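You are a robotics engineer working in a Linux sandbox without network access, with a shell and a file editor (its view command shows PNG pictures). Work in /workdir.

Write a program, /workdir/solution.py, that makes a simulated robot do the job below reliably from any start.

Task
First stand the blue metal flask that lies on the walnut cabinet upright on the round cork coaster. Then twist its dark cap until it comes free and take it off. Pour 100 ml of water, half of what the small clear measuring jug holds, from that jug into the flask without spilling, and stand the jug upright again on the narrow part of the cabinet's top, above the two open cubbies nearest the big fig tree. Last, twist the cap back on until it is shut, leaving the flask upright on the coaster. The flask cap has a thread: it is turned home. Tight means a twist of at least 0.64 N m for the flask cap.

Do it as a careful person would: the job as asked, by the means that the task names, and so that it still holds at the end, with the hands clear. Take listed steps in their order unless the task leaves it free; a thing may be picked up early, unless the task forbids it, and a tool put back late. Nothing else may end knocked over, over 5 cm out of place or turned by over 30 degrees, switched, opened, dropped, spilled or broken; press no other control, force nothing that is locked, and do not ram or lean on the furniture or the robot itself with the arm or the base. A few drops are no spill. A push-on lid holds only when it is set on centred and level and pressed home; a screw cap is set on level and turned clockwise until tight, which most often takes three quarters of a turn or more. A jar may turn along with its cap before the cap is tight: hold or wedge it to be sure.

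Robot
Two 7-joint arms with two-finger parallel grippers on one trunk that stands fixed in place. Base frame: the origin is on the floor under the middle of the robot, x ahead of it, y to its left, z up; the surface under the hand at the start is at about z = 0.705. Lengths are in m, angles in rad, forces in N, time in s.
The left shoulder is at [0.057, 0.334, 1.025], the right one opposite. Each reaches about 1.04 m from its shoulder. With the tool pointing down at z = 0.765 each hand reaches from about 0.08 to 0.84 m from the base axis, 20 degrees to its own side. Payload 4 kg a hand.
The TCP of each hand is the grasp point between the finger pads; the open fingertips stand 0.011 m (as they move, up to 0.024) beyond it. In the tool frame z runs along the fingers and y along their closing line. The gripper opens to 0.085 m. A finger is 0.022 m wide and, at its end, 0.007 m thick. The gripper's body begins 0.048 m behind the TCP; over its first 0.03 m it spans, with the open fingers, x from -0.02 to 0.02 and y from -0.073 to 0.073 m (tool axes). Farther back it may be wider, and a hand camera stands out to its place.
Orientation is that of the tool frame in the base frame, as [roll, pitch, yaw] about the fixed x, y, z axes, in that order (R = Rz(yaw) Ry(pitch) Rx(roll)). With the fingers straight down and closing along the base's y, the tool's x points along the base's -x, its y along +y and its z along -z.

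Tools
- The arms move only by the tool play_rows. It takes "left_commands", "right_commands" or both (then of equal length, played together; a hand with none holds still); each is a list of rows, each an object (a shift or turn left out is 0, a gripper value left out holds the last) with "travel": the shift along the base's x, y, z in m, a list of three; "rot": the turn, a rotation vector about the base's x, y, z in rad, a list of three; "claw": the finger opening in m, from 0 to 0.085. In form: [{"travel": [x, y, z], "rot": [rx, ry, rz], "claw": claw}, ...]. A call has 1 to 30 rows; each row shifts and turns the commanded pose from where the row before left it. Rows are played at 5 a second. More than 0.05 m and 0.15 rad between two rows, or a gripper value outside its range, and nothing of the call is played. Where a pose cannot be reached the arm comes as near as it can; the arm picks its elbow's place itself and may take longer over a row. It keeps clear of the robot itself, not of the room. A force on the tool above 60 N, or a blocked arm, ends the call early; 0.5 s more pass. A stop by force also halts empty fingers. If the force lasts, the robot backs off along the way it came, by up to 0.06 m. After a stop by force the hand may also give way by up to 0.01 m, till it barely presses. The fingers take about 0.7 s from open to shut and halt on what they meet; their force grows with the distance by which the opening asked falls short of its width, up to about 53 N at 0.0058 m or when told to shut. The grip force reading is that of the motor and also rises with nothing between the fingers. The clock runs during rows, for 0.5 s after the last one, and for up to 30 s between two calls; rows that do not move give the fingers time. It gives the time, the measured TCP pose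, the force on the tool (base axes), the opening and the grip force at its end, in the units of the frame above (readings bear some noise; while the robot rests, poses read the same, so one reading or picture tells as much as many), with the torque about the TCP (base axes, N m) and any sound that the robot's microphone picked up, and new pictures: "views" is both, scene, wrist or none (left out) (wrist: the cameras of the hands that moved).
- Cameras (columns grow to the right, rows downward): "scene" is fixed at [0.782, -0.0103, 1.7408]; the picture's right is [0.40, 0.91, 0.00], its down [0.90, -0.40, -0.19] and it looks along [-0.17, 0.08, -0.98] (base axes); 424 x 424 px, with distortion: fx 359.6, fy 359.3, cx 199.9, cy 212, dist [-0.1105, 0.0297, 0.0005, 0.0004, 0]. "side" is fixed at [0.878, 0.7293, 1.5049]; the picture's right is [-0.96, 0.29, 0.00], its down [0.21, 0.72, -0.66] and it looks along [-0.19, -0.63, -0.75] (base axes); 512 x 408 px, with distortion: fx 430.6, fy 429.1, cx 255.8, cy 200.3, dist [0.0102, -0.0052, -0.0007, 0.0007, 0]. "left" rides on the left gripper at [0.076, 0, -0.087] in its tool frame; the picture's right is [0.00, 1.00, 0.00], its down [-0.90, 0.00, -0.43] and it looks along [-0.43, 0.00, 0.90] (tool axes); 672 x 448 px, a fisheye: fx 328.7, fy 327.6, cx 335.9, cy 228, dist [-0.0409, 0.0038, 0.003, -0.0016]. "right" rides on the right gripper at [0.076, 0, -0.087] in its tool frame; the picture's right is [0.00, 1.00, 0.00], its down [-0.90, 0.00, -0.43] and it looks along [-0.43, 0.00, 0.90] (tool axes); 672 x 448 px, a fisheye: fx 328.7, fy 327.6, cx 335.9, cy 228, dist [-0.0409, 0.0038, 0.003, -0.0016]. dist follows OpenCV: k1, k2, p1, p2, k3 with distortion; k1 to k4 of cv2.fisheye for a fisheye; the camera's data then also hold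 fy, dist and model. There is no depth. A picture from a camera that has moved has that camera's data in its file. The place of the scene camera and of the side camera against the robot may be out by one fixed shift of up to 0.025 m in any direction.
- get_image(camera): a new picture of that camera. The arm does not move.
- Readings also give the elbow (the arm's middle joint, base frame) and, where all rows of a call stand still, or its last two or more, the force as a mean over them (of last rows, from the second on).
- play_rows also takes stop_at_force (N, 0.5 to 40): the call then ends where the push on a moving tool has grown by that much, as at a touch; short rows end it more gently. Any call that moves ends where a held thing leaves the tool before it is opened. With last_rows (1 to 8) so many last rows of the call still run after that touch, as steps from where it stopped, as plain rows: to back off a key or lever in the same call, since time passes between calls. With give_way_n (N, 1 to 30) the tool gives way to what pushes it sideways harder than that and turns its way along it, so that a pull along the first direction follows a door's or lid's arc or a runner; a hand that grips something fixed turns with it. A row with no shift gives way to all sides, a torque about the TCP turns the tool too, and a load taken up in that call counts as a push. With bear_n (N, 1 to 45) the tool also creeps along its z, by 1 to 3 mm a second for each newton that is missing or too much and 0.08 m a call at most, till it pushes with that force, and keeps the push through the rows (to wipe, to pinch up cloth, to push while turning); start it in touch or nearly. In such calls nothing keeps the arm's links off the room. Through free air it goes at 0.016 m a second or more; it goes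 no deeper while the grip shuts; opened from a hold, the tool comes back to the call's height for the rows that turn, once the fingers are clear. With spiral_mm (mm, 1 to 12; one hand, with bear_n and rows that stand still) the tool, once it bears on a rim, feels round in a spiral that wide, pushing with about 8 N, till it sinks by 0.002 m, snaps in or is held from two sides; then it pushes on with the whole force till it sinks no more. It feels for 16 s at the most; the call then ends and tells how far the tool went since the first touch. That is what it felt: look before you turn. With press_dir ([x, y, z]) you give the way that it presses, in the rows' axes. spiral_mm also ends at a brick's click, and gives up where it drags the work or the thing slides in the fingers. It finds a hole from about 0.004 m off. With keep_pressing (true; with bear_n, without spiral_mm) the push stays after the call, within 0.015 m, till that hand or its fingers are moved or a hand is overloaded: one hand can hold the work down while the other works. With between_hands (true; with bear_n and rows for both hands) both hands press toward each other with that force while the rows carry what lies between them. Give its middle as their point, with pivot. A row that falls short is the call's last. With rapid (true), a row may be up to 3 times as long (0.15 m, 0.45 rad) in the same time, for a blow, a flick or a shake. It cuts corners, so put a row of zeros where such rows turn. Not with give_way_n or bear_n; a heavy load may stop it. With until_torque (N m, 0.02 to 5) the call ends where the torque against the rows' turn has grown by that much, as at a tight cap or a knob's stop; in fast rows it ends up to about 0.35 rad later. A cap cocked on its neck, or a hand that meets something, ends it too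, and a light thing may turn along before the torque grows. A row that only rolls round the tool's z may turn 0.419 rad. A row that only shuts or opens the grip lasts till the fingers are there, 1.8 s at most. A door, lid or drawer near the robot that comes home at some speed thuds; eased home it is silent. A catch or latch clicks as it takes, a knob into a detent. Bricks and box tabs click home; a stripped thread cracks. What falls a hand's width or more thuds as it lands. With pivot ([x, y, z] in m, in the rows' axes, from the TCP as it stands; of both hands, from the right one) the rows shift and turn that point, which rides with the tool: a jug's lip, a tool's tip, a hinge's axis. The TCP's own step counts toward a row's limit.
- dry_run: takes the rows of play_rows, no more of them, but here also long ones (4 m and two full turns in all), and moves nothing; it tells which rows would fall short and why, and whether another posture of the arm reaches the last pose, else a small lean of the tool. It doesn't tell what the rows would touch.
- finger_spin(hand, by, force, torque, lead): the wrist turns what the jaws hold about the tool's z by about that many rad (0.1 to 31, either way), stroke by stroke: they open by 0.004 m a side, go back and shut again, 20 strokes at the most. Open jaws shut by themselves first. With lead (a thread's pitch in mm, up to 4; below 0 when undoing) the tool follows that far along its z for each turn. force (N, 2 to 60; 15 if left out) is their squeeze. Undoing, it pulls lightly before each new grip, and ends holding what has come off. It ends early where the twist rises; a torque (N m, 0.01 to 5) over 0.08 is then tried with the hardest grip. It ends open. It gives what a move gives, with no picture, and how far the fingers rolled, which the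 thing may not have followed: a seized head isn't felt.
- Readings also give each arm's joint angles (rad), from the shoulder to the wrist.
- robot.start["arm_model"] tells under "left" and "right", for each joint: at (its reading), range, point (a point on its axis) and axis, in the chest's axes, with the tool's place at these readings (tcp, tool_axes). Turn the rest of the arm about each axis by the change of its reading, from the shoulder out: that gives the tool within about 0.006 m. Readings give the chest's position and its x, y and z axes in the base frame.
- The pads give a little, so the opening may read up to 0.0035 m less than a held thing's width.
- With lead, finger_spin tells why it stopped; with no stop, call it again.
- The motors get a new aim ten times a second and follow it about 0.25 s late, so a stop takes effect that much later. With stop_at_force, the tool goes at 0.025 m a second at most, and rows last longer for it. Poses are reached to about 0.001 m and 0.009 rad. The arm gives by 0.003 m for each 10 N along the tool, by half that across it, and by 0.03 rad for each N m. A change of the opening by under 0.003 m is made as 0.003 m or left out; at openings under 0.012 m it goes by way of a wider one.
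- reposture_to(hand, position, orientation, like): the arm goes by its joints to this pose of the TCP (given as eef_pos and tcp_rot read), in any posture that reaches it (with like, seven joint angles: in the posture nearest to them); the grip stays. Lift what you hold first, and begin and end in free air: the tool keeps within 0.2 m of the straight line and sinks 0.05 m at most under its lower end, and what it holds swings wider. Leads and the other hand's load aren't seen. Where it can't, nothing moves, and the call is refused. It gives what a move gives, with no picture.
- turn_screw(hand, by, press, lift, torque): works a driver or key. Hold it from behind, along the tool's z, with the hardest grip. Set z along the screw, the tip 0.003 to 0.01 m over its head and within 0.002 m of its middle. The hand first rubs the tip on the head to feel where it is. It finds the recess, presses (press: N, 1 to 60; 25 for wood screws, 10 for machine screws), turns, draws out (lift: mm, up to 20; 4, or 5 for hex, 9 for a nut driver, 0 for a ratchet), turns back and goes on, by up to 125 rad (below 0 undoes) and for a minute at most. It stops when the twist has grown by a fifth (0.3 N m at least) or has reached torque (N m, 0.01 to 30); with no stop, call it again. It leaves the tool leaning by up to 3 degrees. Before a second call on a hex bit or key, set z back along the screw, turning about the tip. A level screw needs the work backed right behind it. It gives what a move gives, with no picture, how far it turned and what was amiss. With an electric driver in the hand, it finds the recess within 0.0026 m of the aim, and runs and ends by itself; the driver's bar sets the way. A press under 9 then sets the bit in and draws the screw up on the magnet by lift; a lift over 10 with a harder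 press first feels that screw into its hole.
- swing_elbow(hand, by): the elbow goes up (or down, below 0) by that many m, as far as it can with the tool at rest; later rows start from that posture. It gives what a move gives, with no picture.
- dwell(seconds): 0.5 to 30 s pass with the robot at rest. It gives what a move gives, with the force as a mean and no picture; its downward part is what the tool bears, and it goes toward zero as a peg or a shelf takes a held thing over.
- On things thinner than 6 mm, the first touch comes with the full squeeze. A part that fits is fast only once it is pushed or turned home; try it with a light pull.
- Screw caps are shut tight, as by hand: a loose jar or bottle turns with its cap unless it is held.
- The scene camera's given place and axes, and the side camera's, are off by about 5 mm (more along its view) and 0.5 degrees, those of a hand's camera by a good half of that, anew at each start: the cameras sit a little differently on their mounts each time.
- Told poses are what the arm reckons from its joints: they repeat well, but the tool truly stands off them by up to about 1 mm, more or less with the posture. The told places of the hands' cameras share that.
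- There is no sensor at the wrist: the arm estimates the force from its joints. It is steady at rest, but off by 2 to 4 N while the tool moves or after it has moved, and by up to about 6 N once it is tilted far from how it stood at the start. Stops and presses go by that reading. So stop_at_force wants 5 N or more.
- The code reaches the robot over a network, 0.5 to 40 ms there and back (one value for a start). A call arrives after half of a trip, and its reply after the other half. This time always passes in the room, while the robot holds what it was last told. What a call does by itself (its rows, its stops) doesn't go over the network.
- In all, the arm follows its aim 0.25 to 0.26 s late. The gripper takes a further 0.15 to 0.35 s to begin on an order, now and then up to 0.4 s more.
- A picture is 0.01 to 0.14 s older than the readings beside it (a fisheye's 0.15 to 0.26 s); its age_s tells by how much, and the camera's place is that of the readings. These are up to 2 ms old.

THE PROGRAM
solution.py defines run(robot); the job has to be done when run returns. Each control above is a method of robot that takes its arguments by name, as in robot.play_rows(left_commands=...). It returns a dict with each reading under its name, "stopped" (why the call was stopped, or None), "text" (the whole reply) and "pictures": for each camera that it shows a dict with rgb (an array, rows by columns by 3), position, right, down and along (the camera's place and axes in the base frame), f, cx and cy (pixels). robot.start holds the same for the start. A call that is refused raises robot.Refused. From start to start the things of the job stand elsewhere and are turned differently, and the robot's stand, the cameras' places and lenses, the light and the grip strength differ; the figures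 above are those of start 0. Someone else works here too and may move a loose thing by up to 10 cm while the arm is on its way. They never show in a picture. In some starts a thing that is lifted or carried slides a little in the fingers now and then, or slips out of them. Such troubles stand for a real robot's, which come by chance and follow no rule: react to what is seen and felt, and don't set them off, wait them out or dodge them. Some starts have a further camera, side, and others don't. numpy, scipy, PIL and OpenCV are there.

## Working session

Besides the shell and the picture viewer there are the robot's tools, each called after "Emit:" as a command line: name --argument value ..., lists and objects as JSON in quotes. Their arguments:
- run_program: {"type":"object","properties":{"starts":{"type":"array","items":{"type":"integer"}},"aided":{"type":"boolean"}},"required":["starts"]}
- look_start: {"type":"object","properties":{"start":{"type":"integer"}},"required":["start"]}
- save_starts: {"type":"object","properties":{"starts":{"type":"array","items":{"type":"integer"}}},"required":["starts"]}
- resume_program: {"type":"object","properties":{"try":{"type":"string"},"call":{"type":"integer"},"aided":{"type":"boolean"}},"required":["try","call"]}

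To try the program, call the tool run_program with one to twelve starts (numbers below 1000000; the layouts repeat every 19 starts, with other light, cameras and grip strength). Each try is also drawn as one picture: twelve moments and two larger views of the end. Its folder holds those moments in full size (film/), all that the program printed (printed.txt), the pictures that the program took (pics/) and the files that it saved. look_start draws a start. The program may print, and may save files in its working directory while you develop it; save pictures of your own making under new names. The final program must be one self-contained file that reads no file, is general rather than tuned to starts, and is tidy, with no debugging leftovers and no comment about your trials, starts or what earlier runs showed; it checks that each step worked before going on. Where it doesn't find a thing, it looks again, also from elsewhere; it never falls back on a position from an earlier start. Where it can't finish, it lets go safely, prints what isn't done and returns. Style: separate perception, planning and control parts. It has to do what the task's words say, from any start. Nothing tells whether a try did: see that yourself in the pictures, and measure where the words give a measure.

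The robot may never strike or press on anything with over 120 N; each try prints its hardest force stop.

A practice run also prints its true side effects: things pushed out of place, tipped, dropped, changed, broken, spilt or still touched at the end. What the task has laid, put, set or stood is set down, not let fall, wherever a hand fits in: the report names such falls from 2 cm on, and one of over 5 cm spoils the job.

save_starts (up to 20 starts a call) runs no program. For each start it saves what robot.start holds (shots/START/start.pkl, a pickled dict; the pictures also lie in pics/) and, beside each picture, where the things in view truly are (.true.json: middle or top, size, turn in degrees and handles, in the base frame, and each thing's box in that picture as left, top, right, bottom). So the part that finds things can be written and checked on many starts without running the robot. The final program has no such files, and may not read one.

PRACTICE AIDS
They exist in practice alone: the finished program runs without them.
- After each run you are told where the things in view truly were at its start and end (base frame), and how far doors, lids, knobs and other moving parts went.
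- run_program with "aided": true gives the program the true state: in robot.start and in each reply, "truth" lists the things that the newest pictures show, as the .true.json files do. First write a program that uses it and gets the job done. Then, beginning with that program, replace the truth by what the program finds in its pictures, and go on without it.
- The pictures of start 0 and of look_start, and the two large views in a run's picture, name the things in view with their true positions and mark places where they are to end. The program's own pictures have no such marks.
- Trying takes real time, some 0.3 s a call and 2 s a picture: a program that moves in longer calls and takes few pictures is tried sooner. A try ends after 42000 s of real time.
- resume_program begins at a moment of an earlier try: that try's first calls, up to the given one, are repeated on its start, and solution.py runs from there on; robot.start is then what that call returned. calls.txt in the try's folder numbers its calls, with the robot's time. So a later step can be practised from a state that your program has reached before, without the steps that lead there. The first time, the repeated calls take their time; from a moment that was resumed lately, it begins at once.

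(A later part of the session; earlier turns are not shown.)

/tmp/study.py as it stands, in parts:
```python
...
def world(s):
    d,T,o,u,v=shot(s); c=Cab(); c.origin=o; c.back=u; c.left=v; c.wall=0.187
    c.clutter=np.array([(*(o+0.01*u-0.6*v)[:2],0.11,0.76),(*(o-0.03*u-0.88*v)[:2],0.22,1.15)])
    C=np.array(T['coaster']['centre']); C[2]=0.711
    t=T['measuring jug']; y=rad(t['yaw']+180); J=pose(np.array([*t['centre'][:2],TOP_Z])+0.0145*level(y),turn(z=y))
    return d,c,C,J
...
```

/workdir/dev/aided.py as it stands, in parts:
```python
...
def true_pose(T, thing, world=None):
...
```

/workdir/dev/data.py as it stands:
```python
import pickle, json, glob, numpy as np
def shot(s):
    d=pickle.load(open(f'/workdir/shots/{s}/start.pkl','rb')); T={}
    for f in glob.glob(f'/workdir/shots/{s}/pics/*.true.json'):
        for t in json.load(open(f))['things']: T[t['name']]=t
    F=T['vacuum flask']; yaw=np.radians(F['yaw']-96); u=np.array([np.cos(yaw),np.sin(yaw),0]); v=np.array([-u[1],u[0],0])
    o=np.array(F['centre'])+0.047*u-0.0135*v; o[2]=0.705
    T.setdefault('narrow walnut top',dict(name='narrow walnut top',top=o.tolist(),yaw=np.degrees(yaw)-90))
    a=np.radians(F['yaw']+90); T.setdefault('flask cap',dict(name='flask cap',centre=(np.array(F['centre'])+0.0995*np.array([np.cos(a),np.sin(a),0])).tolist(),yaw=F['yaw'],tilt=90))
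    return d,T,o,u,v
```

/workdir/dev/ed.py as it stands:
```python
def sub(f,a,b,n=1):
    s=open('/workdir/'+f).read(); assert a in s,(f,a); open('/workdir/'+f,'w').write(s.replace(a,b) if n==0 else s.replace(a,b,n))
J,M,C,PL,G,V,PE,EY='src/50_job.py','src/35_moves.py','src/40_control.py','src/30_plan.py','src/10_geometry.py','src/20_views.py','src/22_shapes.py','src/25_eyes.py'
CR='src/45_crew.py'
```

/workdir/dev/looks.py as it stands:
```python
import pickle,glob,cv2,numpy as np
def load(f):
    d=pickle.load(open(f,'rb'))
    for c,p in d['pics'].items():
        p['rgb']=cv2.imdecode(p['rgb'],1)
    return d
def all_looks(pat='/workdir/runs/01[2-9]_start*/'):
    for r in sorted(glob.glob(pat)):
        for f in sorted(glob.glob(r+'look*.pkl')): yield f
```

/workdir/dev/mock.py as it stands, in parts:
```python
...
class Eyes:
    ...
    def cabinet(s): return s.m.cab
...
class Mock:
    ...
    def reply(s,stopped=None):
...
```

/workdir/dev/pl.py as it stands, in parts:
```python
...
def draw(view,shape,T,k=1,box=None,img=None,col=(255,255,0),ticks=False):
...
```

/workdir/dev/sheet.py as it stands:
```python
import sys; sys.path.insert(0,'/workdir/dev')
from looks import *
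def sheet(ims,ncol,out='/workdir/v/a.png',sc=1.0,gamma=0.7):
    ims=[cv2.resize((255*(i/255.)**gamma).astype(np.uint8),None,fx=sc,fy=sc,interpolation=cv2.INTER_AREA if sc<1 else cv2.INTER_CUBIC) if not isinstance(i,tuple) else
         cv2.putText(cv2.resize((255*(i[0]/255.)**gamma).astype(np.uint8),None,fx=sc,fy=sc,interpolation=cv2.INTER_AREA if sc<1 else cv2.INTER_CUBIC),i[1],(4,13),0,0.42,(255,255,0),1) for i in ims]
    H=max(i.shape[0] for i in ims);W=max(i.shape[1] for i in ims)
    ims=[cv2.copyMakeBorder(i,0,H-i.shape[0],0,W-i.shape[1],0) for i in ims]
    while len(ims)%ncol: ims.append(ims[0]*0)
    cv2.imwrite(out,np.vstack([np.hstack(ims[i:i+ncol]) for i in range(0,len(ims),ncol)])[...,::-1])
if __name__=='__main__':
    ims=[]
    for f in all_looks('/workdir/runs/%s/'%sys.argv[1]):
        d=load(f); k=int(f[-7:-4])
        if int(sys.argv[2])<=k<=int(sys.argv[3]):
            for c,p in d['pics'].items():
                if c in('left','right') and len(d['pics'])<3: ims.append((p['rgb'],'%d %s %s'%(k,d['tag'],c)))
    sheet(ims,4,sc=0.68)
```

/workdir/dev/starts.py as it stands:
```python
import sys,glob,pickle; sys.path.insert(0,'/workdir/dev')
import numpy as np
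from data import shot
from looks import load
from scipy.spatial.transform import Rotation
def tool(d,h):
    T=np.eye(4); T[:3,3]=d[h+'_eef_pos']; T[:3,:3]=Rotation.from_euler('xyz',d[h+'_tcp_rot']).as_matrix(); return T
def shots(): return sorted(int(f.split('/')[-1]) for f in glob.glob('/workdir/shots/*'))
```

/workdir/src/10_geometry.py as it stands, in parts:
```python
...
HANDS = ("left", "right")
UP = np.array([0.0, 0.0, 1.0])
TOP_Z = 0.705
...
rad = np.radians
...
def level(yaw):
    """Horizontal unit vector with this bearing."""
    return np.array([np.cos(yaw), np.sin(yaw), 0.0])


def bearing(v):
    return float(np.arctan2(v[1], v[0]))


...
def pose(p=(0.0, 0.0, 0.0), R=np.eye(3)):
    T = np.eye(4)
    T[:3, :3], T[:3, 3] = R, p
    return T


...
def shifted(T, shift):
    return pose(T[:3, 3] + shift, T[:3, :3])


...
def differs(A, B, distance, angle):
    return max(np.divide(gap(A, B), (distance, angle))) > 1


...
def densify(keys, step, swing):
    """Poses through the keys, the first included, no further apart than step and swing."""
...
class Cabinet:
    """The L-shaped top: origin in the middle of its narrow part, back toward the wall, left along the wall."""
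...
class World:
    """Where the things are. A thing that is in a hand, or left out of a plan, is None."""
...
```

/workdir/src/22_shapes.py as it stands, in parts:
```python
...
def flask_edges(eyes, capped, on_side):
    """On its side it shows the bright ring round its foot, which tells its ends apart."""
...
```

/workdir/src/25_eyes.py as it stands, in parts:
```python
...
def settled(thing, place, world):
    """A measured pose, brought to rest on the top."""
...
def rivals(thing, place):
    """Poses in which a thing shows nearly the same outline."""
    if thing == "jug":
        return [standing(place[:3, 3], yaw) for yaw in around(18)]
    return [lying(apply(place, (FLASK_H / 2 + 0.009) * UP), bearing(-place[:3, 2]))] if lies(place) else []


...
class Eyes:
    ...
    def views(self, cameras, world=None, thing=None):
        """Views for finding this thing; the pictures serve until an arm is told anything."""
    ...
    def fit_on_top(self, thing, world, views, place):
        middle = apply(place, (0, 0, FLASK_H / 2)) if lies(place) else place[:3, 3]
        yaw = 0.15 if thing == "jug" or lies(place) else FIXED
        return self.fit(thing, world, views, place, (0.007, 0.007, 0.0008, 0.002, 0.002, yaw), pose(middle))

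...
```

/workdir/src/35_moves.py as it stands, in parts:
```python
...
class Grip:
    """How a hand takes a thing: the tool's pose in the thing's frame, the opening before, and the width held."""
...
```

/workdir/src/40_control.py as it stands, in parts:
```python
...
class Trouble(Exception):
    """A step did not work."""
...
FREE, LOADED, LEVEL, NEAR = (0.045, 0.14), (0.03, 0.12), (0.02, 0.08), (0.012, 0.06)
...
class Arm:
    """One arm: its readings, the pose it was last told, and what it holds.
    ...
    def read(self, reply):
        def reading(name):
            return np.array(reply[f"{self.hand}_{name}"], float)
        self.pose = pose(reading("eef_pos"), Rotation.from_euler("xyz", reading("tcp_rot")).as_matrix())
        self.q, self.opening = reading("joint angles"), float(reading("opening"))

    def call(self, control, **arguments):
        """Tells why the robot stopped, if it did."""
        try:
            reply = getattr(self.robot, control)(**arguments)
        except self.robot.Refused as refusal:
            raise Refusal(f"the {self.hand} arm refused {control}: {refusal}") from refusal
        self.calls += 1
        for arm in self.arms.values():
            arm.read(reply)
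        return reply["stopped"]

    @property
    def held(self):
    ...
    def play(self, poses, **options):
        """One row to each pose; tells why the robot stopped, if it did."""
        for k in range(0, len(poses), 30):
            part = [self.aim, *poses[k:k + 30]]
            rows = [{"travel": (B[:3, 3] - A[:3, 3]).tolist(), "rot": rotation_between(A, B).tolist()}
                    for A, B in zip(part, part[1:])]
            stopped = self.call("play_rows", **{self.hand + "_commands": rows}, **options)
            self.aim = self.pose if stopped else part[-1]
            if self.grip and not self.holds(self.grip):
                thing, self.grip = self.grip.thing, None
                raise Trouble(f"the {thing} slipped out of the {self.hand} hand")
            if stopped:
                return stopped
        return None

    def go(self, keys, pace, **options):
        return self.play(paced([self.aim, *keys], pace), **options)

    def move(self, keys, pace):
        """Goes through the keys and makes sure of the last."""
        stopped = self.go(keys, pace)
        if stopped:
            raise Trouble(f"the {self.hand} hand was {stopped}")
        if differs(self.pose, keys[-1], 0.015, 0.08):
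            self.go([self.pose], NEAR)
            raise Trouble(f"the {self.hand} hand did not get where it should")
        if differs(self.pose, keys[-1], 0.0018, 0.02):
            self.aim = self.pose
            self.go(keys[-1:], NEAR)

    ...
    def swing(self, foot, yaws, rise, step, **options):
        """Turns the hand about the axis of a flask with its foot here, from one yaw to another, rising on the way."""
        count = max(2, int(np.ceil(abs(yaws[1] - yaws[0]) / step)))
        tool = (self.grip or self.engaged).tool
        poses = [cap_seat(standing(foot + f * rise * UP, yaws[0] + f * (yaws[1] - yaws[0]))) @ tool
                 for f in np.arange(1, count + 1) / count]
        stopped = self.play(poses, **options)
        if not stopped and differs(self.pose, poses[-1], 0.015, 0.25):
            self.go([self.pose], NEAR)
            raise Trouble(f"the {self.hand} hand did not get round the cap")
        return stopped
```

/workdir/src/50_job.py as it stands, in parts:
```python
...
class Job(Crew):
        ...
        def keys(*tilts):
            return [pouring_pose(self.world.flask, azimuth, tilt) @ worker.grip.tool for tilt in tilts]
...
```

```bash
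cd /workdir && ls runs/016_start57 | grep -v look; head -c 1500 runs/016_start57/calls.txt; echo; for s in 57 63 69; do grep -n -B12 -A2 -m1 "TEXT" runs/016_start$s/printed.txt | sed 's/ M\[[^]]*\]//; s/ q\[[^]]*\]//' | cut -c1-330; echo; done
```

```text
calls.txt
film
film.png
pics
printed.txt
solution.py
1 4.6 s play_rows
2 5.6 s dwell
3 5.7 s get_image
4 5.9 s get_image
5 19.6 s play_rows
6 22.1 s play_rows
7 23.0 s play_rows
8 28.8 s reposture_to
9 33.7 s reposture_to
10 38.4 s reposture_to
11 39.4 s dwell
12 39.5 s get_image
13 42.5 s play_rows
14 44.4 s play_rows
15 51.4 s play_rows
16 54.2 s play_rows
17 55.2 s dwell
18 55.2 s get_image
19 56.0 s get_image
20 56.2 s get_image
21 57.4 s play_rows
22 58.4 s dwell
23 58.4 s get_image
24 61.5 s play_rows
25 64.2 s play_rows
26 65.2 s dwell
27 65.3 s get_image
28 67.6 s play_rows
29 70.2 s play_rows
30 71.2 s dwell
31 71.2 s get_image
32 71.4 s get_image
33 76.9 s play_rows
34 83.5 s reposture_to
35 88.4 s reposture_to
36 93.2 s reposture_to
37 94.7 s reposture_to
38 96.2 s play_rows
39 97.2 s dwell
40 97.3 s get_image
41 100.3 s play_rows
42 102.2 s play_rows
43 109.5 s reposture_to
44 114.3 s reposture_to
45 115.3 s dwell
46 115.3 s get_image
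47 118.4 s play_rows
48 120.2 s play_rows
49 123.5 s play_rows
50 124.7 s play_rows
51 127.6 s play_rows
52 129.4 s play_rows
53 132.6 s play_rows
54 133.7 s play_rows
55 136.7 s play_rows
56 138.6 s play_rows
57 141.7 s play_rows
58 142.8 s play_rows
59 145.8 s play_rows
60 147.8 s play_rows
61 151.1 s play_rows
62 152.6 s play_rows
63 154.2 s play_rows
64 155.3 s play_rows
65 158.2 s play_rows
66 159.9 s play_rows
67 163.0 s play_rows
68 164.5 s play_rows
69 166.1 s play_rows
70 167.2 s play_rows
71 170.1 s play_rows
72 172.0 s play_rows
73 175.1 s play_rows
74 176.6 s play_rows
75 1
167-  look56 locate cap left ok 0.75 n71 d0.23 at [0.708, 0.27, 0.705] moved [-1, 0, 0] a0 ERR [-2, 1, 0] a0 (2.7s)
168-  #175 t367.4 play l n12 [0.7085, 0.2699, 0.731] o0.0848 F[-1.9, 0.7, 3.6] | lag[0, 0, 1]
169-  #176 t369.3 play l n1 [0.7081, 0.2693, 0.7306] o0.0652 F[-0.8, 0.6, 3.2] | lag[0, -1, 1] cap[0.71, 0.268, 0.726] y39 t0
170-  #177 t371.2 play l n7 [0.7087, 0.2696, 0.831] o0.0652 F[-1.0, 1.1, 0.9] | lag[0, 0, 1] HELD cap d[1, 1, 1] dt0 | cap[0.71, 0.268, 0.826] y39 t0
171-  #178 t377.6 repo l n0 [0.6117, 0.0774, 0.9663] o0.0652 F[-2.1, 1.4, 0.9] | HELD cap d[2, 0, 0] dt0 | cap[0.613, 0.076, 0.963] y2 t0
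172-  look57 locate flask left ok 0.57 n82 d0.39 at [0.684, 0.013, 0.711] moved [-2, 2, 0] a0 ERR [-2, 3, 0] a0 (5.1s)
173-  #181 t380.7 play l n7 [0.6839, 0.0122, 0.966] o0.0652 F[-2.3, 0.8, 1.9] | lag[0, -1, -1] HELD cap d[2, 0, 1] dt0 | cap[0.685, 0.011, 0.962] y2 t0
174-  #182 t383.7 play l n12 [0.6836, 0.0125, 0.9657] o0.0652 F[0.3, -1.3, 1.8] | lag[0, 0, -1] HELD cap d[-1, 1, 0] dt0 | cap[0.684, 0.011, 0.96] y92 t0
175-  look58 track cap left ok 0.69 n48 lean 0.1 slide [0, 0, 1] a0.0 ERR [1, -1, 1] dt0.1 (4.7s)
176-  #185 t386.8 play l n4 [0.6838, 0.0125, 0.9468] o0.0652 F[0.3, -0.6, 1.7] | lag[0, 0, 0] HELD cap d[-2, 1, -1] dt0 | cap[0.684, 0.011, 0.941] y92 t0
177-  #186 t388.7 play l n11 [0.684, 0.0123, 0.9399] o0.0652 F[-0.9, -0.1, 2.2] STOP stopped in row 7 (left hand): the force on the tool changed by as much as was asked; the commanded pose now li | lag[1, 0, 21] HELD cap d[-1, 1, 0] dt0 | cap[0.685, 0.011, 0.934] y92 t0
178-  #187 t390.3 play l n9 [0.6837, 0.0122, 0.9397] o0.0652 F[0.8, 0.4, 2.7] STOP stopped in row 5 (left hand): the force on the tool changed by as much as was asked; the commanded pose now li | lag[0, 0, 20] HELD cap d[-1, 1, 0] dt0 | cap[0.685, 0.011, 0.934] y92 t1
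179:  TEXT ["left joints allow a turn about the tool's z of: [1.745, -4.538]", 'the left tool went since the first touch: [0.0049, 0.0022, -0.0166]', 'stopped in row 3 (left hand): it sank and bears again, or is held from two sides; the commanded pose is now the measured one']
180-  #188 t401.7 play l n3 [0.6886, 0.0143, 0.923] o0.0652 F[-0.6, 0.9, 1.9] STOP stopped in row 3 (left hand): it sank and bears again, or is held from two sides; the commanded pose is now th | lag[5, 2, -17] HELD cap d[-1, 1, -1] dt0 | flask[0.687, 0.011, 0.813] y-107 t1 cap[0.689, 0.013, 0.918] y92 t1
181-  #189 t406.3 play l n20 [0.6848, 0.0125, 0.9209] o0.0652 F[-1.5, -1.7, -1.0] | lag[1, -1, 1] oM[-0.4, 0.57, -0.2] HELD cap d[2, 0, 0] dt0 | flask[0.686, 0.011, 0.813] y-107 t0 cap[0.686, 0.011, 0.917] y2 t0

234-  look61 locate cap right ok 0.73 n73 d0.22 at [0.706, -0.482, 0.705] moved [0, 0, 0] a0 ERR [0, 0, 0] a0 (3.7s)
235-  #241 t410.5 play r n12 [0.7063, -0.4818, 0.7295] o0.0852 F[0.4, 0.5, 0.3] | lag[1, 1, 0] flask[0.972, -0.068, 0.813] y-121 t0
236-  #242 t412.3 play r n1 [0.7062, -0.4816, 0.7297] o0.0652 F[0.2, 0.5, 0.4] | lag[1, 1, 0] cap[0.706, -0.482, 0.726] y-52 t0
237-  #243 t414.2 play r n7 [0.7059, -0.4811, 0.8296] o0.0652 F[1.3, 1.3, -1.4] | lag[0, 1, 0] HELD cap d[-1, 0, -1] dt0 | cap[0.705, -0.481, 0.825] y-52 t0
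238-  #244 t422.0 play r n30 [0.8716, -0.0754, 0.966] o0.0652 F[0.8, 0.3, -0.4] | lag[1, -1, -1] HELD cap d[0, 0, -1] dt0 | cap[0.871, -0.075, 0.962] y-75 t0
239-  look62 locate flask right ok 0.52 n63 d0.39 at [0.972, -0.067, 0.711] moved [2, 1, 0] a0 ERR [0, 1, 0] a0 (3.6s)
240-  #247 t425.8 play r n7 [0.9729, -0.0675, 0.9661] o0.0652 F[1.0, -0.8, -1.5] | lag[1, 0, 0] HELD cap d[0, 0, 0] dt0 | flask[0.972, -0.068, 0.812] y-121 t0 coaster[0.974, -0.07, 0.708] y-99 t0 cap[0.973, -0.067, 0.962] y-75 t0
241-  #248 t427.2 play r n4 [0.9732, -0.0678, 0.9671] o0.0652 F[0.7, 2.5, -0.8] | lag[1, 0, 1] HELD cap d[0, 0, 0] dt0 | flask[0.972, -0.068, 0.813] y-121 t0 cap[0.973, -0.068, 0.963] y-50 t0
242-  look63 track cap right ok 0.68 n48 lean 0.2 slide [0, 0, -1] a0.0 ERR [0, 1, 0] dt0.2 (3.8s)
243-  #251 t430.2 play r n4 [0.973, -0.0676, 0.9454] o0.0652 F[1.8, 0.5, 1.0] | lag[0, 0, 0] HELD cap d[0, -1, 1] dt0 | cap[0.973, -0.067, 0.941] y-50 t0
244-  #252 t432.2 play r n11 [0.9739, -0.0679, 0.9384] o0.0652 F[-1.0, 1.4, 1.8] STOP stopped in row 8 (right hand): the force on the tool changed by as much as was asked; the commanded pose now l | lag[1, -1, 21] HELD cap d[-1, 0, 0] dt0 | flask[0.972, -0.068, 0.812] y-121 t0 cap[0.973, -0.068, 0.934] y-50 t0
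245-  #253 t434.0 play r n9 [0.9733, -0.0673, 0.9372] o0.0652 F[-0.2, 0.5, -1.1] STOP stopped in row 6 (right hand): the force on the tool changed by as much as was asked; the commanded pose now l | lag[1, 0, 19] HELD cap d[0, 0, 0] dt0 | flask[0.972, -0.068, 0.813] y-121 t0 cap[0.973, -0.067, 0.933] y-50 t0
246:  TEXT ["right joints allow a turn about the tool's z of: [3.665, -3.142]", 'the right tool went since the first touch: [-0.0035, 0.0017, -0.0169]', 'stops so far: 1', 'stopped in row 3 (right hand): it sank and bears again, or is held from two sides; the commanded pose is now the measured one']
247-  #254 t443.5 play r n3 [0.9699, -0.0657, 0.9216] o0.0652 F[0.7, -0.2, 0.3] STOP stopped in row 3 (right hand): it sank and bears again, or is held from two sides; the commanded pose is now t | lag[-3, 2, -16] HELD cap d[0, -1, 1] dt0 | flask[0.971, -0.066, 0.813] y-121 t1 cap[0.97, -0.065, 0.917] y-50 t1
248-  #255 t445.2 play r n6 [0.9724, -0.0671, 0.9209] o0.0652 F[-1.8, 0.8, 3.4] | lag[0, 0, 1] oM[-0.12, 0.55, -0.39] HELD cap d[0, 0, 0] dt0 | flask[0.972, -0.067, 0.813] y-121 t0 cap[0.972, -0.067, 0.917] y-75 t0

178-  #185 t414.8 play r n7 [0.7639, -0.1259, 0.8301] o0.0655 F[-1.0, -1.1, -1.3] | lag[-1, 0, 0] HELD cap d[0, 0, 0] dt0 | cap[0.764, -0.126, 0.826] y32 t0
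179-  #186 t418.5 play r n6 [0.7357, -0.1337, 0.9496] o0.0655 F[0.7, -2.0, -1.2] | lag[-1, 0, 0] HELD cap d[-1, 0, -1] dt0 | cap[0.735, -0.134, 0.945] y32 t0
180-  REFUSED reposture_to it found no way there; nothing moved
181-  #187 t422.3 repo r n0 [0.7674, 0.0504, 1.065] o0.0655 F[1.7, -2.9, -0.2] | HELD cap d[0, 0, -1] dt0 | cap[0.768, 0.051, 1.061] y16 t28
182-  #188 t426.1 repo r n0 [0.6045, 0.0593, 0.9601] o0.0655 F[-0.2, 0.2, 0.0] | HELD cap d[0, 0, 0] dt0 | cap[0.604, 0.059, 0.956] y-11 t0
183-  look62 locate flask right ok 0.47 n65 d0.38 at [0.695, 0.014, 0.705] moved [2, -1, 0] a0 ERR [3, -1, 0] a0 (2.9s)
184-  #191 t430.0 play r n7 [0.695, 0.0135, 0.9605] o0.0655 F[-0.2, 0.3, -0.2] | lag[0, 0, 0] HELD cap d[-1, 0, -1] dt0 | cap[0.694, 0.014, 0.956] y-11 t0
185-  #192 t432.5 play r n9 [0.6947, 0.0142, 0.961] o0.0655 F[-0.8, -1.5, -0.4] | lag[0, 0, 0] HELD cap d[0, 0, -1] dt0 | cap[0.694, 0.014, 0.957] y59 t0
186-  look63 track cap right ok 0.69 n48 lean 0.3 slide [1, 0, -1] a0.0 ERR [2, 0, 0] dt0.3 (3.1s)
187-  #195 t435.5 play r n4 [0.6945, 0.0143, 0.9393] o0.0655 F[0.9, -2.5, 1.1] | lag[0, 0, 0] HELD cap d[-1, 0, 1] dt0 | cap[0.694, 0.014, 0.935] y59 t0
188-  #196 t437.4 play r n11 [0.6946, 0.0141, 0.9331] o0.0655 F[0.3, -3.4, 1.0] STOP stopped in row 7 (right hand): the force on the tool changed by as much as was asked; the commanded pose now l | lag[0, 0, 22] HELD cap d[-2, 0, 1] dt0 | cap[0.694, 0.014, 0.928] y59 t0
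189-  #197 t438.8 play r n10 [0.6945, 0.0142, 0.9331] o0.0655 F[1.4, -2.4, 1.9] STOP stopped in row 5 (right hand): the force on the tool changed by as much as was asked; the commanded pose now l | lag[0, 0, 22] HELD cap d[-2, 0, 1] dt0 |
190:  TEXT ["right joints allow a turn about the tool's z of: [6.283, -5.934]", 'the right tool went since the first touch: [-0.0026, 0.0016, -0.0174]', 'stopped in row 3 (right hand): it sank and bears again, or is held from two sides; the commanded pose is now the measured one']
191-  #198 t445.4 play r n3 [0.6922, 0.0159, 0.9158] o0.0655 F[0.6, -2.1, 1.5] STOP stopped in row 3 (right hand): it sank and bears again, or is held from two sides; the commanded pose is now t | lag[-2, 2, -17] HELD cap d[-2, 1, 1] dt0 | cap[0.692, 0.015, 0.911] y59 t0
192-  #199 t449.4 play r n16 [0.6933, 0.0151, 0.9147] o0.0655 F[-1.1, 0.7, 2.7] | lag[-1, 1, 3] oM[-0.35, -0.97, 0.04] HELD cap d[-1, 0, 1] dt0 | cap[0.693, 0.015, 0.91] y-11 t0
```

```bash
cd /workdir && grep "STEP\|flask\[\|coaster\[\|locate flask [lr]\|locate coaster [lr]" runs/016_start60/printed.txt | sed 's/ M\[[^]]*\]//; s/ q\[[^]]*\]//; s/stopped in row//; s/the torque grew.*one//' | cut -c1-230 | awk 'NR>8' | head -120
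```

```text
  #22 t60.2 play l n9 [0.6944, -0.226, 0.8755] o0.0632 F[-0.9, 1.2, -1.2] | lag[-1, 1, -1] HELD flask d[0, 0, 0] dt0 | flask[0.695, -0.226, 0.837] y-122 t0 cap[0.695, -0.226, 0.936] y-122 t0
  #23 t62.9 play l n11 [0.6941, -0.2259, 0.8512] o0.0632 F[-2.1, 2.1, 3.3] | lag[-1, 1, 2] HELD flask d[0, -1, 0] dt0 | flask[0.695, -0.226, 0.813] y-122 t0 cap[0.695, -0.226, 0.912] y-122 t0
  #26 t66.4 play l n1 [0.694, -0.2258, 0.851] o0.0852 F[-1.3, 2.8, 1.6] | lag[-1, 1, 2] flask[0.695, -0.226, 0.812] y-122 t0
  look19 locate flask left ok 0.74 n121 d0.31 at [0.694, -0.226, 0.711] moved [-1, 0, 0] a0 ERR [-1, 0, 0] a0 (1.6s)
  look20 locate coaster left ok 0.74 n45 d0.31 at [0.698, -0.226, 0.711] moved [2, 1, 0] a0 ERR [-1, 0, 0] a0 (0.1s)
STEP open_flask worker right t70
  look23 locate flask right ok 0.68 n61 d0.24 at [0.694, -0.226, 0.711] moved [0, 0, 0] a0 ERR [-1, 0, 0] a0 (1.7s)
  #38 t90.6 play r n1 [0.6938, -0.2258, 0.7705] o0.0648 F[0.5, -1.6, 0.5] | lag[0, 0, -1] flask[0.695, -0.226, 0.813] y-122 t0
  look24 locate flask left ok 0.63 n106 d0.40 at [0.694, -0.226, 0.711] moved [0, 0, 0] a0 ERR [-1, 0, 0] a0 (2.4s)
  #42 t100.0 play l n12 [0.6943, -0.2261, 0.9161] o0.0852 F[-1.3, 2.8, -0.8] | lag[0, 0, 0] coaster[0.699, -0.226, 0.708] y-156 t0
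  #44 t104.4 play l n10 [0.6931, -0.226, 0.917] o0.0652 F[-2.0, -1.6, -2.3] | lag[-1, 0, 0] HELD cap d[0, 0, 0] dt0 | flask[0.692, -0.227, 0.813] y-113 t1 cap[0.693, -0.226, 0.913] y-52 t1
  #48 t112.3 play l n10 [0.6931, -0.2247, 0.9187] o0.0656 F[-1.2, -0.5, 1.8] | lag[-1, 1, 1] HELD cap d[1, 0, 1] dt0 | flask[0.692, -0.226, 0.813] y-113 t1 cap[0.694, -0.225, 0.914] y18 t1
  #49 t113.8 play l n1 [0.694, -0.2255, 0.918] o0.0852 F[-2.6, -0.3, -0.3] | lag[0, 0, 0] flask[0.692, -0.226, 0.813] y-113 t2 cap[0.695, -0.225, 0.914] y18 t2
  #50 t116.2 play l n9 [0.694, -0.2253, 0.9188] o0.0852 F[-2.5, -0.9, -0.9] | lag[0, 0, 1] flask[0.692, -0.227, 0.813] y-113 t2
  #52 t120.5 play l n10 [0.6941, -0.2247, 0.9193] o0.0664 F[-2.1, 0.5, 1.2] | lag[0, 1, 0] HELD cap d[0, -1, 0] dt1 | flask[0.692, -0.226, 0.813] y-113 t2 coaster[0.699, -0.226, 0.708] y-157 t0 cap[0.694, -0.224, 0.915] y88 t2
  #53 t121.6 play l n1 [0.6942, -0.2266, 0.9197] o0.0852 F[-1.3, 0.8, 1.5] | lag[0, -1, 1] flask[0.693, -0.226, 0.813] y-113 t2 coaster[0.699, -0.226, 0.708] y-156 t0 cap[0.695, -0.224, 0.915] y88 t2
  #54 t124.2 play l n9 [0.6935, -0.2257, 0.9192] o0.0852 F[0.3, 1.0, -2.3] | lag[-1, 0, 0] flask[0.692, -0.227, 0.813] y-113 t2
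  #56 t128.5 play l n10 [0.6939, -0.2244, 0.9201] o0.0664 F[-2.9, 3.4, 0.2] | lag[0, 1, 0] HELD cap d[0, 0, 0] dt1 | flask[0.692, -0.226, 0.813] y-113 t2 coaster[0.699, -0.226, 0.708] y-157 t0 cap[0.694, -0.224, 0.916] y158 t2
  #57 t130.0 play l n5 [0.6939, -0.2252, 0.923] o0.0664 F[-0.8, 1.4, -7.9] | lag[0, 0, -5] HELD cap d[0, 0, 0] dt0 | flask[0.692, -0.227, 0.816] y-113 t1 cap[0.694, -0.225, 0.919] y158 t1
  #58 t131.5 play l n5 [0.6938, -0.2251, 0.92] o0.0664 F[-0.8, 2.3, -1.3] | lag[0, 1, 0] HELD cap d[1, 0, 0] dt1 | flask[0.692, -0.227, 0.813] y-113 t2 cap[0.694, -0.225, 0.916] y158 t2
  #59 t132.6 play l n1 [0.6938, -0.2258, 0.9206] o0.0848 F[-1.6, -0.8, 0.9] | lag[0, 0, 1] coaster[0.699, -0.226, 0.708] y-156 t0 cap[0.695, -0.225, 0.916] y158 t2
  #62 t139.3 play l n10 [0.6935, -0.2247, 0.9215] o0.0664 F[-0.4, 1.8, 2.6] | lag[-1, 1, 1] HELD cap d[0, -1, 0] dt1 | coaster[0.699, -0.226, 0.708] y-157 t0 cap[0.693, -0.224, 0.917] y-132 t2
  #63 t140.8 play l n5 [0.694, -0.2248, 0.9243] o0.0664 F[0.8, -0.5, -8.4] | lag[0, 1, -4] HELD cap d[-1, 0, 1] dt0 | flask[0.693, -0.227, 0.816] y-113 t1 cap[0.694, -0.225, 0.919] y-132 t1
  #64 t142.3 play l n5 [0.6942, -0.2256, 0.9215] o0.0664 F[-0.1, 1.1, -2.8] | lag[0, 0, 1] HELD cap d[0, -1, 0] dt1 | flask[0.692, -0.228, 0.813] y-113 t2 cap[0.694, -0.225, 0.917] y-132 t2
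  #65 t143.4 play l n1 [0.6942, -0.2264, 0.9221] o0.0848 F[-1.0, 0.4, 1.1] | lag[0, -1, 2] flask[0.692, -0.227, 0.813] y-113 t2 cap[0.695, -0.225, 0.917] y-132 t2
  #66 t145.9 play l n9 [0.694, -0.226, 0.9219] o0.0848 F[-1.6, 2.3, 0.2] | lag[0, 0, 2] coaster[0.699, -0.226, 0.708] y-156 t0 cap[0.694, -0.225, 0.917] y-131 t2
  #68 t151.0 play l n10 [0.6939, -0.2251, 0.9222] o0.0664 F[-2.7, 2.2, 1.6] | lag[0, 1, 1] HELD cap d[0, 0, 1] dt1 | coaster[0.699, -0.226, 0.708] y-157 t0 cap[0.694, -0.225, 0.917] y-61 t2
  #69 t152.5 play l n5 [0.6948, -0.2254, 0.9247] o0.0664 F[-2.2, 3.1, -6.2] | lag[1, 0, -4] HELD cap d[0, 0, 0] dt1 | flask[0.693, -0.227, 0.816] y-113 t2 cap[0.695, -0.225, 0.92] y-61 t2
  #70 t154.0 play l n5 [0.6944, -0.2257, 0.9221] o0.0664 F[-3.2, 3.6, -3.8] | lag[0, 0, 1] HELD cap d[-1, 0, 0] dt1 | flask[0.693, -0.228, 0.813] y-113 t2 cap[0.694, -0.226, 0.917] y-61 t2
  #71 t157.3 play l n1 [0.6938, -0.2248, 0.9228] o0.0848 F[-2.7, -0.7, 1.2] | lag[0, 1, 2] flask[0.692, -0.227, 0.813] y-113 t2 cap[0.695, -0.225, 0.917] y-61 t2
  #74 t163.9 play l n10 [0.6949, -0.2254, 0.9242] o0.0664 F[-1.6, 2.4, 0.7] | lag[1, 0, 2] HELD cap d[0, 0, 1] dt1 | flask[0.693, -0.227, 0.813] y-113 t2 cap[0.695, -0.225, 0.919] y9 t2
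  #75 t165.4 play l n5 [0.6943, -0.2254, 0.9312] o0.0664 F[-2.1, 1.5, 0.4] | lag[0, 0, 1] HELD cap d[-1, 0, 0] dt1 | flask[0.692, -0.227, 0.813] y-113 t2 cap[0.694, -0.225, 0.926] y9 t2
  #78 t170.4 play l n9 [0.6942, -0.2259, 0.9671] o0.0664 F[-0.5, 1.5, -0.9] | lag[0, 0, 1] HELD cap d[-2, 0, 0] dt1 | coaster[0.699, -0.226, 0.708] y-156 t0 cap[0.694, -0.225, 0.961] y-61 t2
  #80 t175.2 play l n12 [0.708, 0.1171, 0.8301] o0.0664 F[-2.0, -0.2, 0.8] | lag[0, 0, 0] HELD cap d[0, 0, 0] dt1 | coaster[0.699, -0.226, 0.708] y-157 t0 cap[0.708, 0.117, 0.825] y-3 t2
  #92 t192.1 play r n1 [0.6933, -0.2254, 0.7704] o0.0852 F[0.2, -1.1, -1.1] | lag[0, 0, -1] flask[0.69, -0.229, 0.813] y-113 t0
  #93 t194.6 play r n10 [0.6174, -0.2879, 0.7914] o0.0852 F[0.6, -0.3, -0.7] | lag[-1, 0, 0] flask[0.69, -0.229, 0.812] y-113 t0
  look28 locate flask right ok 0.66 n67 d0.23 at [0.689, -0.229, 0.711] moved [-5, -3, 0] a0 ERR [-1, 0, 0] a0 (1.7s)
STEP pour worker right t196
STEP pour worker right t252
  look42 locate flask left ok 0.76 n119 d0.44 at [0.689, -0.23, 0.711] moved [0, -1, 0] a0 ERR [-1, -1, 0] a0 (2.4s)
  look44 locate flask left ok 0.73 n119 d0.44 at [0.689, -0.23, 0.711] moved [0, 0, 0] a0 ERR [-1, -1, 0] a0 (27.4s)
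STEP shut_flask worker right t354
  look55 locate flask right ok 0.73 n68 d0.24 at [0.69, -0.229, 0.711] moved [1, 1, 0] a0 ERR [0, 0, 0] a0 (2.4s)
  #183 t379.5 play r n1 [0.6899, -0.2292, 0.7709] o0.0644 F[0.6, -1.9, -0.3] | lag[0, 0, 0] flask[0.69, -0.229, 0.813] y-113 t0
  #189 t390.1 play l n7 [0.7084, 0.1159, 0.8303] o0.0656 F[-2.0, 0.3, -1.2] | lag[0, 0, 0] HELD cap d[0, -1, 0] dt0 | flask[0.69, -0.229, 0.812] y-113 t0 cap[0.709, 0.116, 0.826] y-3 t0
  #190 t393.5 play l n12 [0.6668, -0.1319, 0.9664] o0.0656 F[0.1, 1.7, -1.8] | lag[0, 0, 0] HELD cap d[-1, 0, -1] dt0 | flask[0.69, -0.229, 0.813] y-113 t0 cap[0.667, -0.131, 0.962] y-2 t0
  look57 locate flask left ok 0.57 n85 d0.38 at [0.689, -0.23, 0.711] moved [-1, -1, 0] a0 ERR [-1, -1, 0] a0 (4.0s)
  #198 t405.4 play l n11 [0.6892, -0.2299, 0.921] o0.0656 F[0.8, 1.2, 5.4] | lag[1, 0, 3] HELD cap d[0, 0, 0] dt0 | flask[0.689, -0.229, 0.813] y-113 t0 cap[0.689, -0.23, 0.917] y68 t0
  #200 t411.1 play l n1 [0.6885, -0.2306, 0.9192] o0.0852 F[-0.6, 2.1, -0.2] | lag[0, -1, 0] flask[0.69, -0.229, 0.813] y-114 t0 cap[0.689, -0.229, 0.916] y-2 t0
  #201 t413.6 play l n9 [0.6887, -0.2299, 0.9207] o0.0852 F[-2.6, 2.0, 1.2] | lag[0, 0, 0] flask[0.69, -0.229, 0.813] y-113 t0
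  #202 t415.4 play l n1 [0.6885, -0.2299, 0.9212] o0.0656 F[-2.3, 2.1, 0.7] | lag[0, 0, 0] flask[0.69, -0.23, 0.813] y-113 t0 cap[0.69, -0.23, 0.916] y-2 t0
  #203 t419.1 play l n16 [0.6883, -0.2296, 0.9208] o0.0656 F[-0.2, 0.1, 1.5] | lag[0, 1, 2] oM[0.24, -0.12, 0.01] HELD cap d[0, -1, 1] dt0 | flask[0.689, -0.23, 0.813] y-114 t0 cap[0.689, -0.23, 0.916] y-72 t0
  #204 t420.4 play l n1 [0.6885, -0.23, 0.9198] o0.0852 F[-3.1, 1.2, -0.9] | lag[0, 0, 1] flask[0.689, -0.229, 0.813] y-113 t0
  #205 t422.7 play l n9 [0.6891, -0.2305, 0.9216] o0.0852 F[-0.5, -0.6, 0.4] | lag[0, 0, 2] flask[0.689, -0.23, 0.813] y-114 t0
  #207 t428.2 play l n16 [0.6886, -0.2301, 0.9211] o0.0652 F[-0.7, 2.0, 1.6] | lag[0, 0, 3] oM[0.34, -0.12, 0.06] HELD cap d[-1, 0, 1] dt0 | flask[0.689, -0.229, 0.813] y-114 t0 cap[0.689, -0.23, 0.915] y-142 t0
  #208 t429.6 play l n1 [0.6884, -0.23, 0.92] o0.0852 F[-1.3, -0.7, -0.4] | lag[0, 0, 2] flask[0.689, -0.23, 0.813] y-114 t0
  #211 t437.5 play l n16 [0.6881, -0.2301, 0.9211] o0.0652 F[-0.5, 0.1, 2.1] | lag[-1, 0, 4] oM[0.11, 0.0, 0.03] HELD cap d[-2, 0, 2] dt0 | flask[0.689, -0.229, 0.813] y-114 t0 cap[0.688, -0.23, 0.914] y148 t0
  #212 t438.6 play l n1 [0.6886, -0.2303, 0.9198] o0.0852 F[-0.7, 0.8, -0.3] | lag[0, 0, 2] flask[0.689, -0.23, 0.813] y-114 t0 cap[0.689, -0.23, 0.914] y148 t0
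  #215 t446.6 play l n16 [0.6883, -0.2301, 0.9205] o0.0652 F[1.1, 2.8, 1.4] | lag[0, 0, 4] oM[0.33, -0.25, -0.17] HELD cap d[-2, 0, 2] dt0 | flask[0.689, -0.229, 0.813] y-114 t0 cap[0.688, -0.23, 0.913] y78 t0
  #216 t447.9 play l n1 [0.6887, -0.23, 0.92] o0.0852 F[-2.3, 1.7, 0.6] | lag[0, 0, 3] flask[0.689, -0.23, 0.813] y-114 t1 cap[0.688, -0.23, 0.913] y78 t1
  #219 t455.8 play l n16 [0.6884, -0.2297, 0.9204] o0.0656 F[1.4, 2.5, 1.0] | lag[0, 1, 5] oM[0.42, -0.3, -0.21] HELD cap d[-2, 0, 3] dt0 | flask[0.689, -0.229, 0.813] y-114 t0 cap[0.689, -0.23, 0.912] y7 t0
  #220 t456.9 play l n1 [0.6883, -0.2303, 0.9197] o0.0852 F[1.1, 1.9, 0.5] | lag[0, 0, 4] flask[0.689, -0.23, 0.813] y-114 t0
  #223 t463.2 play l n16 [0.6886, -0.2298, 0.9212] o0.0656 F[-0.4, 3.4, 3.2] STOP  6 (left hand):  | lag[0, 0, 6] oM[0.73, -0.47, 0.23] HELD cap d[-3, 0, 4] dt0 | flask[0.689, -0.23, 0.813] y-115 t0 cap[0.689, -0.23, 0.912] y-15 t
  #224 t464.3 play l n1 [0.6882, -0.23, 0.9211] o0.0852 F[0.4, 0.6, 0.9] | lag[0, 0, 0] flask[0.69, -0.23, 0.813] y-115 t0 cap[0.69, -0.23, 0.912] y-15 t0
  #226 t467.2 play l n1 [0.6891, -0.2302, 0.9167] o0.0652 F[-0.6, -0.7, 1.9] | lag[0, 0, 0] coaster[0.699, -0.226, 0.708] y-156 t0 cap[0.69, -0.23, 0.912] y-15 t0
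  #227 t469.1 play l n16 [0.6883, -0.2308, 0.9167] o0.0652 F[-1.3, 2.3, 1.9] STOP  4 (left hand):  | lag[0, -1, 1] oM[0.65, -0.08, 0.14] HELD cap d[0, 0, 1] dt0 | flask[0.689, -0.231, 0.813] y-119 t0 coaster[0.699, -0.226, 0.708] 
  #230 t474.8 play l n10 [0.6721, -0.1609, 0.9872] o0.0852 F[-0.2, 2.1, 0.0] | lag[0, 1, 0] flask[0.689, -0.232, 0.813] y-119 t0 cap[0.689, -0.232, 0.912] y-28 t0
  #231 t476.7 play l n7 [0.6783, 0.0578, 0.9795] o0.0852 F[-1.3, 0.0, 0.3] | lag[0, 1, 1] flask[0.689, -0.232, 0.812] y-119 t0
  look59 locate flask right ok 0.72 n61 d0.23 at [0.688, -0.231, 0.711] moved [0, -1, 0] a0 ERR [-1, 1, 0] a0 (2.1s)
STEP None worker right t483
```

```bash
cd /workdir && export OMP_NUM_THREADS=1 && cat > /tmp/e.py <<'E'
import sys; sys.path.insert(0,'dev')
from ed import *
sub(C,"""        for arm in self.arms.values():
            arm.read(reply)
        return reply["stopped"]""","""        for arm in self.arms.values():
            arm.read(reply)
            if reply["stopped"]:
                arm.aim = arm.pose
        return reply["stopped"]""")
sub(C,'''        """Tells why the robot stopped, if it did."""''','''        """Tells why the robot stopped, if it did; both arms then aim at where they are."""''')
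sub(C,"""        for k in range(0, len(poses), 30):
            part""","""        poses = densify([self.aim, *poses], 0.049, 0.148)[1:]
        for k in range(0, len(poses), 30):
            part""")
sub(C,"""        if differs(self.pose, keys[-1], 0.015, 0.08):
            self.go([self.pose], NEAR)
            raise Trouble(f"the {self.hand} hand did not get where it should")
        if differs""","""        self.check_arrival(0.015, 0.08)
        if differs""")
sub(C,"""        if not stopped and differs(self.pose, poses[-1], 0.015, 0.25):
            self.go([self.pose], NEAR)
            raise Trouble(f"the {self.hand} hand did not get round the cap")
""","""        self.check_arrival(0.015, 0.25)
""")
sub(C,"""    def move(self, keys, pace):""","""    def check_arrival(self, distance, angle):
        if differs(self.pose, self.aim, distance, angle):
            self.go([self.pose], NEAR)
            self.aim = self.pose
            raise Trouble(f"the {self.hand} hand did not get where it should")

    def move(self, keys, pace):""")
E
python3 /tmp/e.py; cat dev/t_start.py dev/t_cab.py; grep -h -o "STOP stopped in row . (left hand): the force.*" runs/016_start57/printed.txt | head -2; python3 - <<'E'
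import sys; sys.path.insert(0,'dev')
from pl import *
for r in sorted(glob.glob('runs/016*')):
    d=load(r+'/look001.pkl'); d0=load(r+'/look000.pkl'); o,u=d['world']['cabinet']; T=d0['truth']; F=T['vacuum flask']; ut=level(rad(F['yaw']-96)); ot=np.array([*F['centre'][:2],TOP_Z])+0.047*ut-0.0135*np.cross(UP,ut)
    print(r,np.round(1e3*(o-ot)@np.array([ut,np.cross(UP,ut)]).T,1),np.degrees(bearing(u)-bearing(ut)).round(2),'scene moved',np.round(1e3*(d['scene']-d0['scene'])[:3,3],1))
E
```

```text
from t_cab import *
def err(th,found,T):
    if found is None: return None
    t=true_pose(T,th)
    if th=='coaster': return ((found-t)[:2]*1e3).round(1).tolist()
    m=(0,0,0.11) if th=='flask' else (0,0,0)
    a=wrap(bearing(found[:3,0])-bearing(t[:3,0])) if th=='jug' else np.arccos(np.clip(found[:3,2]@t[:3,2],-1,1))
    return ((apply(found,m)-apply(t,m))[:2]*1e3).round(1).tolist()+[round(np.degrees(a),1)]
if __name__=='__main__':
  cams=sys.argv[1].split(',')
  for s in (list(map(int,sys.argv[2:])) or shots()):
    d,T,o,u,v=shot(s); e=eyes_of(d); W=World(e.cabinet()); out=''
    for th in('coaster','flask','jug'):
        t=time.time(); f=e.locate(th,W,cams); setattr(W,th,f); out+=' | %s %s %.2f n%d %.1fs'%(th[0],err(th,f,T),e.last.score if e.last else 0,e.last.count if e.last else 0,time.time()-t)
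    print(s,out.replace('np.float64',''),flush=True)
from pl import *
class R0:
    def __init__(s,d): s.start=d
def eyes_of(d):
    r=R0(d); arms={}; arms.update({h:Arm(r,h,arms) for h in HANDS}); return Eyes(r,arms)
if __name__=='__main__':
  ims=[];X=[]
  for s in shots():
    d,T,o,u,v=shot(s); t=time.time(); e=eyes_of(d); t0=e.scene.copy(); c=e.cabinet()
    if c is None: print(s,'none'); continue
    sv=e.views(['scene'])[0]; C=true_pose(T,'coaster'); f=Fit([sv],lambda x:(coaster_edges,nudged(pose(C),x)),[.007,.007,1e-6,1e-6,1e-6,1e-6])
    F=true_pose(T,'flask'); g=Fit([sv],lambda x:(lambda e:flask_edges(e,True),nudged(F,x)),[1e-6,.007,.007,.03,1e-6,1e-6])
    X.append([(c.origin-o)@u*1e3,(c.origin-o)@v*1e3,np.degrees(wrap(bearing(c.back)-bearing(u))),*f.values[:2]*1e3,*g.values[1:3]*1e3])
    print(s,np.round(X[-1],1),'shift',((e.scene-t0)[:3,3]*1e3).round(),'%.1fs'%(time.time()-t),np.round((np.array(T['narrow walnut top']['top'])-o)@np.array([u,v]).T*1e3))
    if s in(0,4,12): ims+=[(draw(w,cabinet_edges,c.frame,1),str(s)) for w in e.views(['scene',*HANDS])]
  print(np.mean(X,0),np.std(X,0)); sheet(ims,3,sc=0.9)
STOP stopped in row 7 (left hand): the force on the tool changed by as much as was asked; the commanded pose now li q[0.68, 1.1, -0.38, 0.71, -2.03, -1.56, 1.3] | lag[1, 0, 21] HELD cap d[-1, 1, 0] dt0 | cap[0.685, 0.011, 0.934] y92 t0
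STOP stopped in row 5 (left hand): the force on the tool changed by as much as was asked; the commanded pose now li q[0.68, 1.1, -0.38, 0.72, -2.02, -1.56, 1.28] | lag[0, 0, 20] HELD cap d[-1, 1, 0] dt0 | cap[0.685, 0.011, 0.934] y92 t1
runs/016_start57 [-0.8  0.1] -0.07 scene moved [-10.9  -8.6 -34.7]
runs/016_start58 [-3.5 -1.9] -0.02 scene moved [  2.4   1.2 -36.4]
runs/016_start59 [ 0.3 -1.1] 0.1 scene moved [  2.1  -3.8 -29.5]
runs/016_start60 [-2.  -2.3] -0.33 scene moved [ -8.5  -9.  -36.3]
runs/016_start63 [-2.3 -0.7] -0.17 scene moved [ -2.6   3.4 -28.9]
runs/016_start66 [-1.2 -0.7] -0.03 scene moved [  0.3   4.1 -32. ]
runs/016_start68 [-0.4 -1.4] 0.11 scene moved [ 23.9  23.3 -69.9]
runs/016_start69 [-10.2   1.3] 0.16 scene moved [  0.2   6.9 -32.3]
```

```bash
cd /workdir && export OMP_NUM_THREADS=1 && cat >> dev/pl.py <<'E'
class Replay:
    """eyes, arms and world as they were at a logged look"""
    def __init__(s,run,k):
        s.d=d=load('%s/look%03d.pkl'%(run,k)); d0=load(run+'/look000.pkl'); s.start=dict(d0['start'],pictures=d0['pics']); s.arms={}
        s.arms.update({h:Arm(s,h,s.arms) for h in HANDS}); s.eyes=e=Eyes.__new__(Eyes); e.robot,e.arms,e.water,e.scene,e.mounts,e.taken_at=s,s.arms,d['water'],d['scene'],d['mounts'],0
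        e.pictures=dict(d['pics']) if k else d0['pics']; s.T=d['truth']; s.cam=d['hand']
        for h,a in s.arms.items():
            x=d['arms'][h]; a.pose,a.q,a.opening=x['pose'],x['q'],x['opening']; a.grip=x['grip'] and Grip(x['grip'][0],x['grip'][1],0.08,0.06)
        if d['world']: s.world=World(Cabinet(*d['world']['cabinet'])); s.world.__dict__.update({k:v for k,v in d['world'].items() if k!='cabinet'})
E
python3 - <<'E'
import sys; sys.path.insert(0,'dev')
from pl import *
r=Replay('runs/016_start68',2); e=r.eyes; W=r.world; v=e.views(['scene'])[0]
ims=[draw(v,cabinet_edges,W.cabinet.frame,1.6)]
F=true_pose(r.T,'flask'); F=settled('flask',shifted(F,(0.003,0.012,0)),W)
for P in (F,rivals('flask',F)[0]):
    f=e.fit_on_top('flask',W,[v],P); print(f.score,f.count,f.pose[:3,3]); ims.append(draw(v,lambda x:flask_edges(x,True,True),f.pose,6,(660,660)))
f=e.fit_on_top('coaster',W,[v],W.coaster); print(f.score); ims.append(draw(v,coaster_edges,f.pose,8,(660,660)))
sheet(ims,2)
E
```

```text
Traceback (most recent call last):
  File "<stdin>", line 5, in <module>
  File "<string>", line 2, in true_pose
NameError: name 'NAMES' is not defined
```

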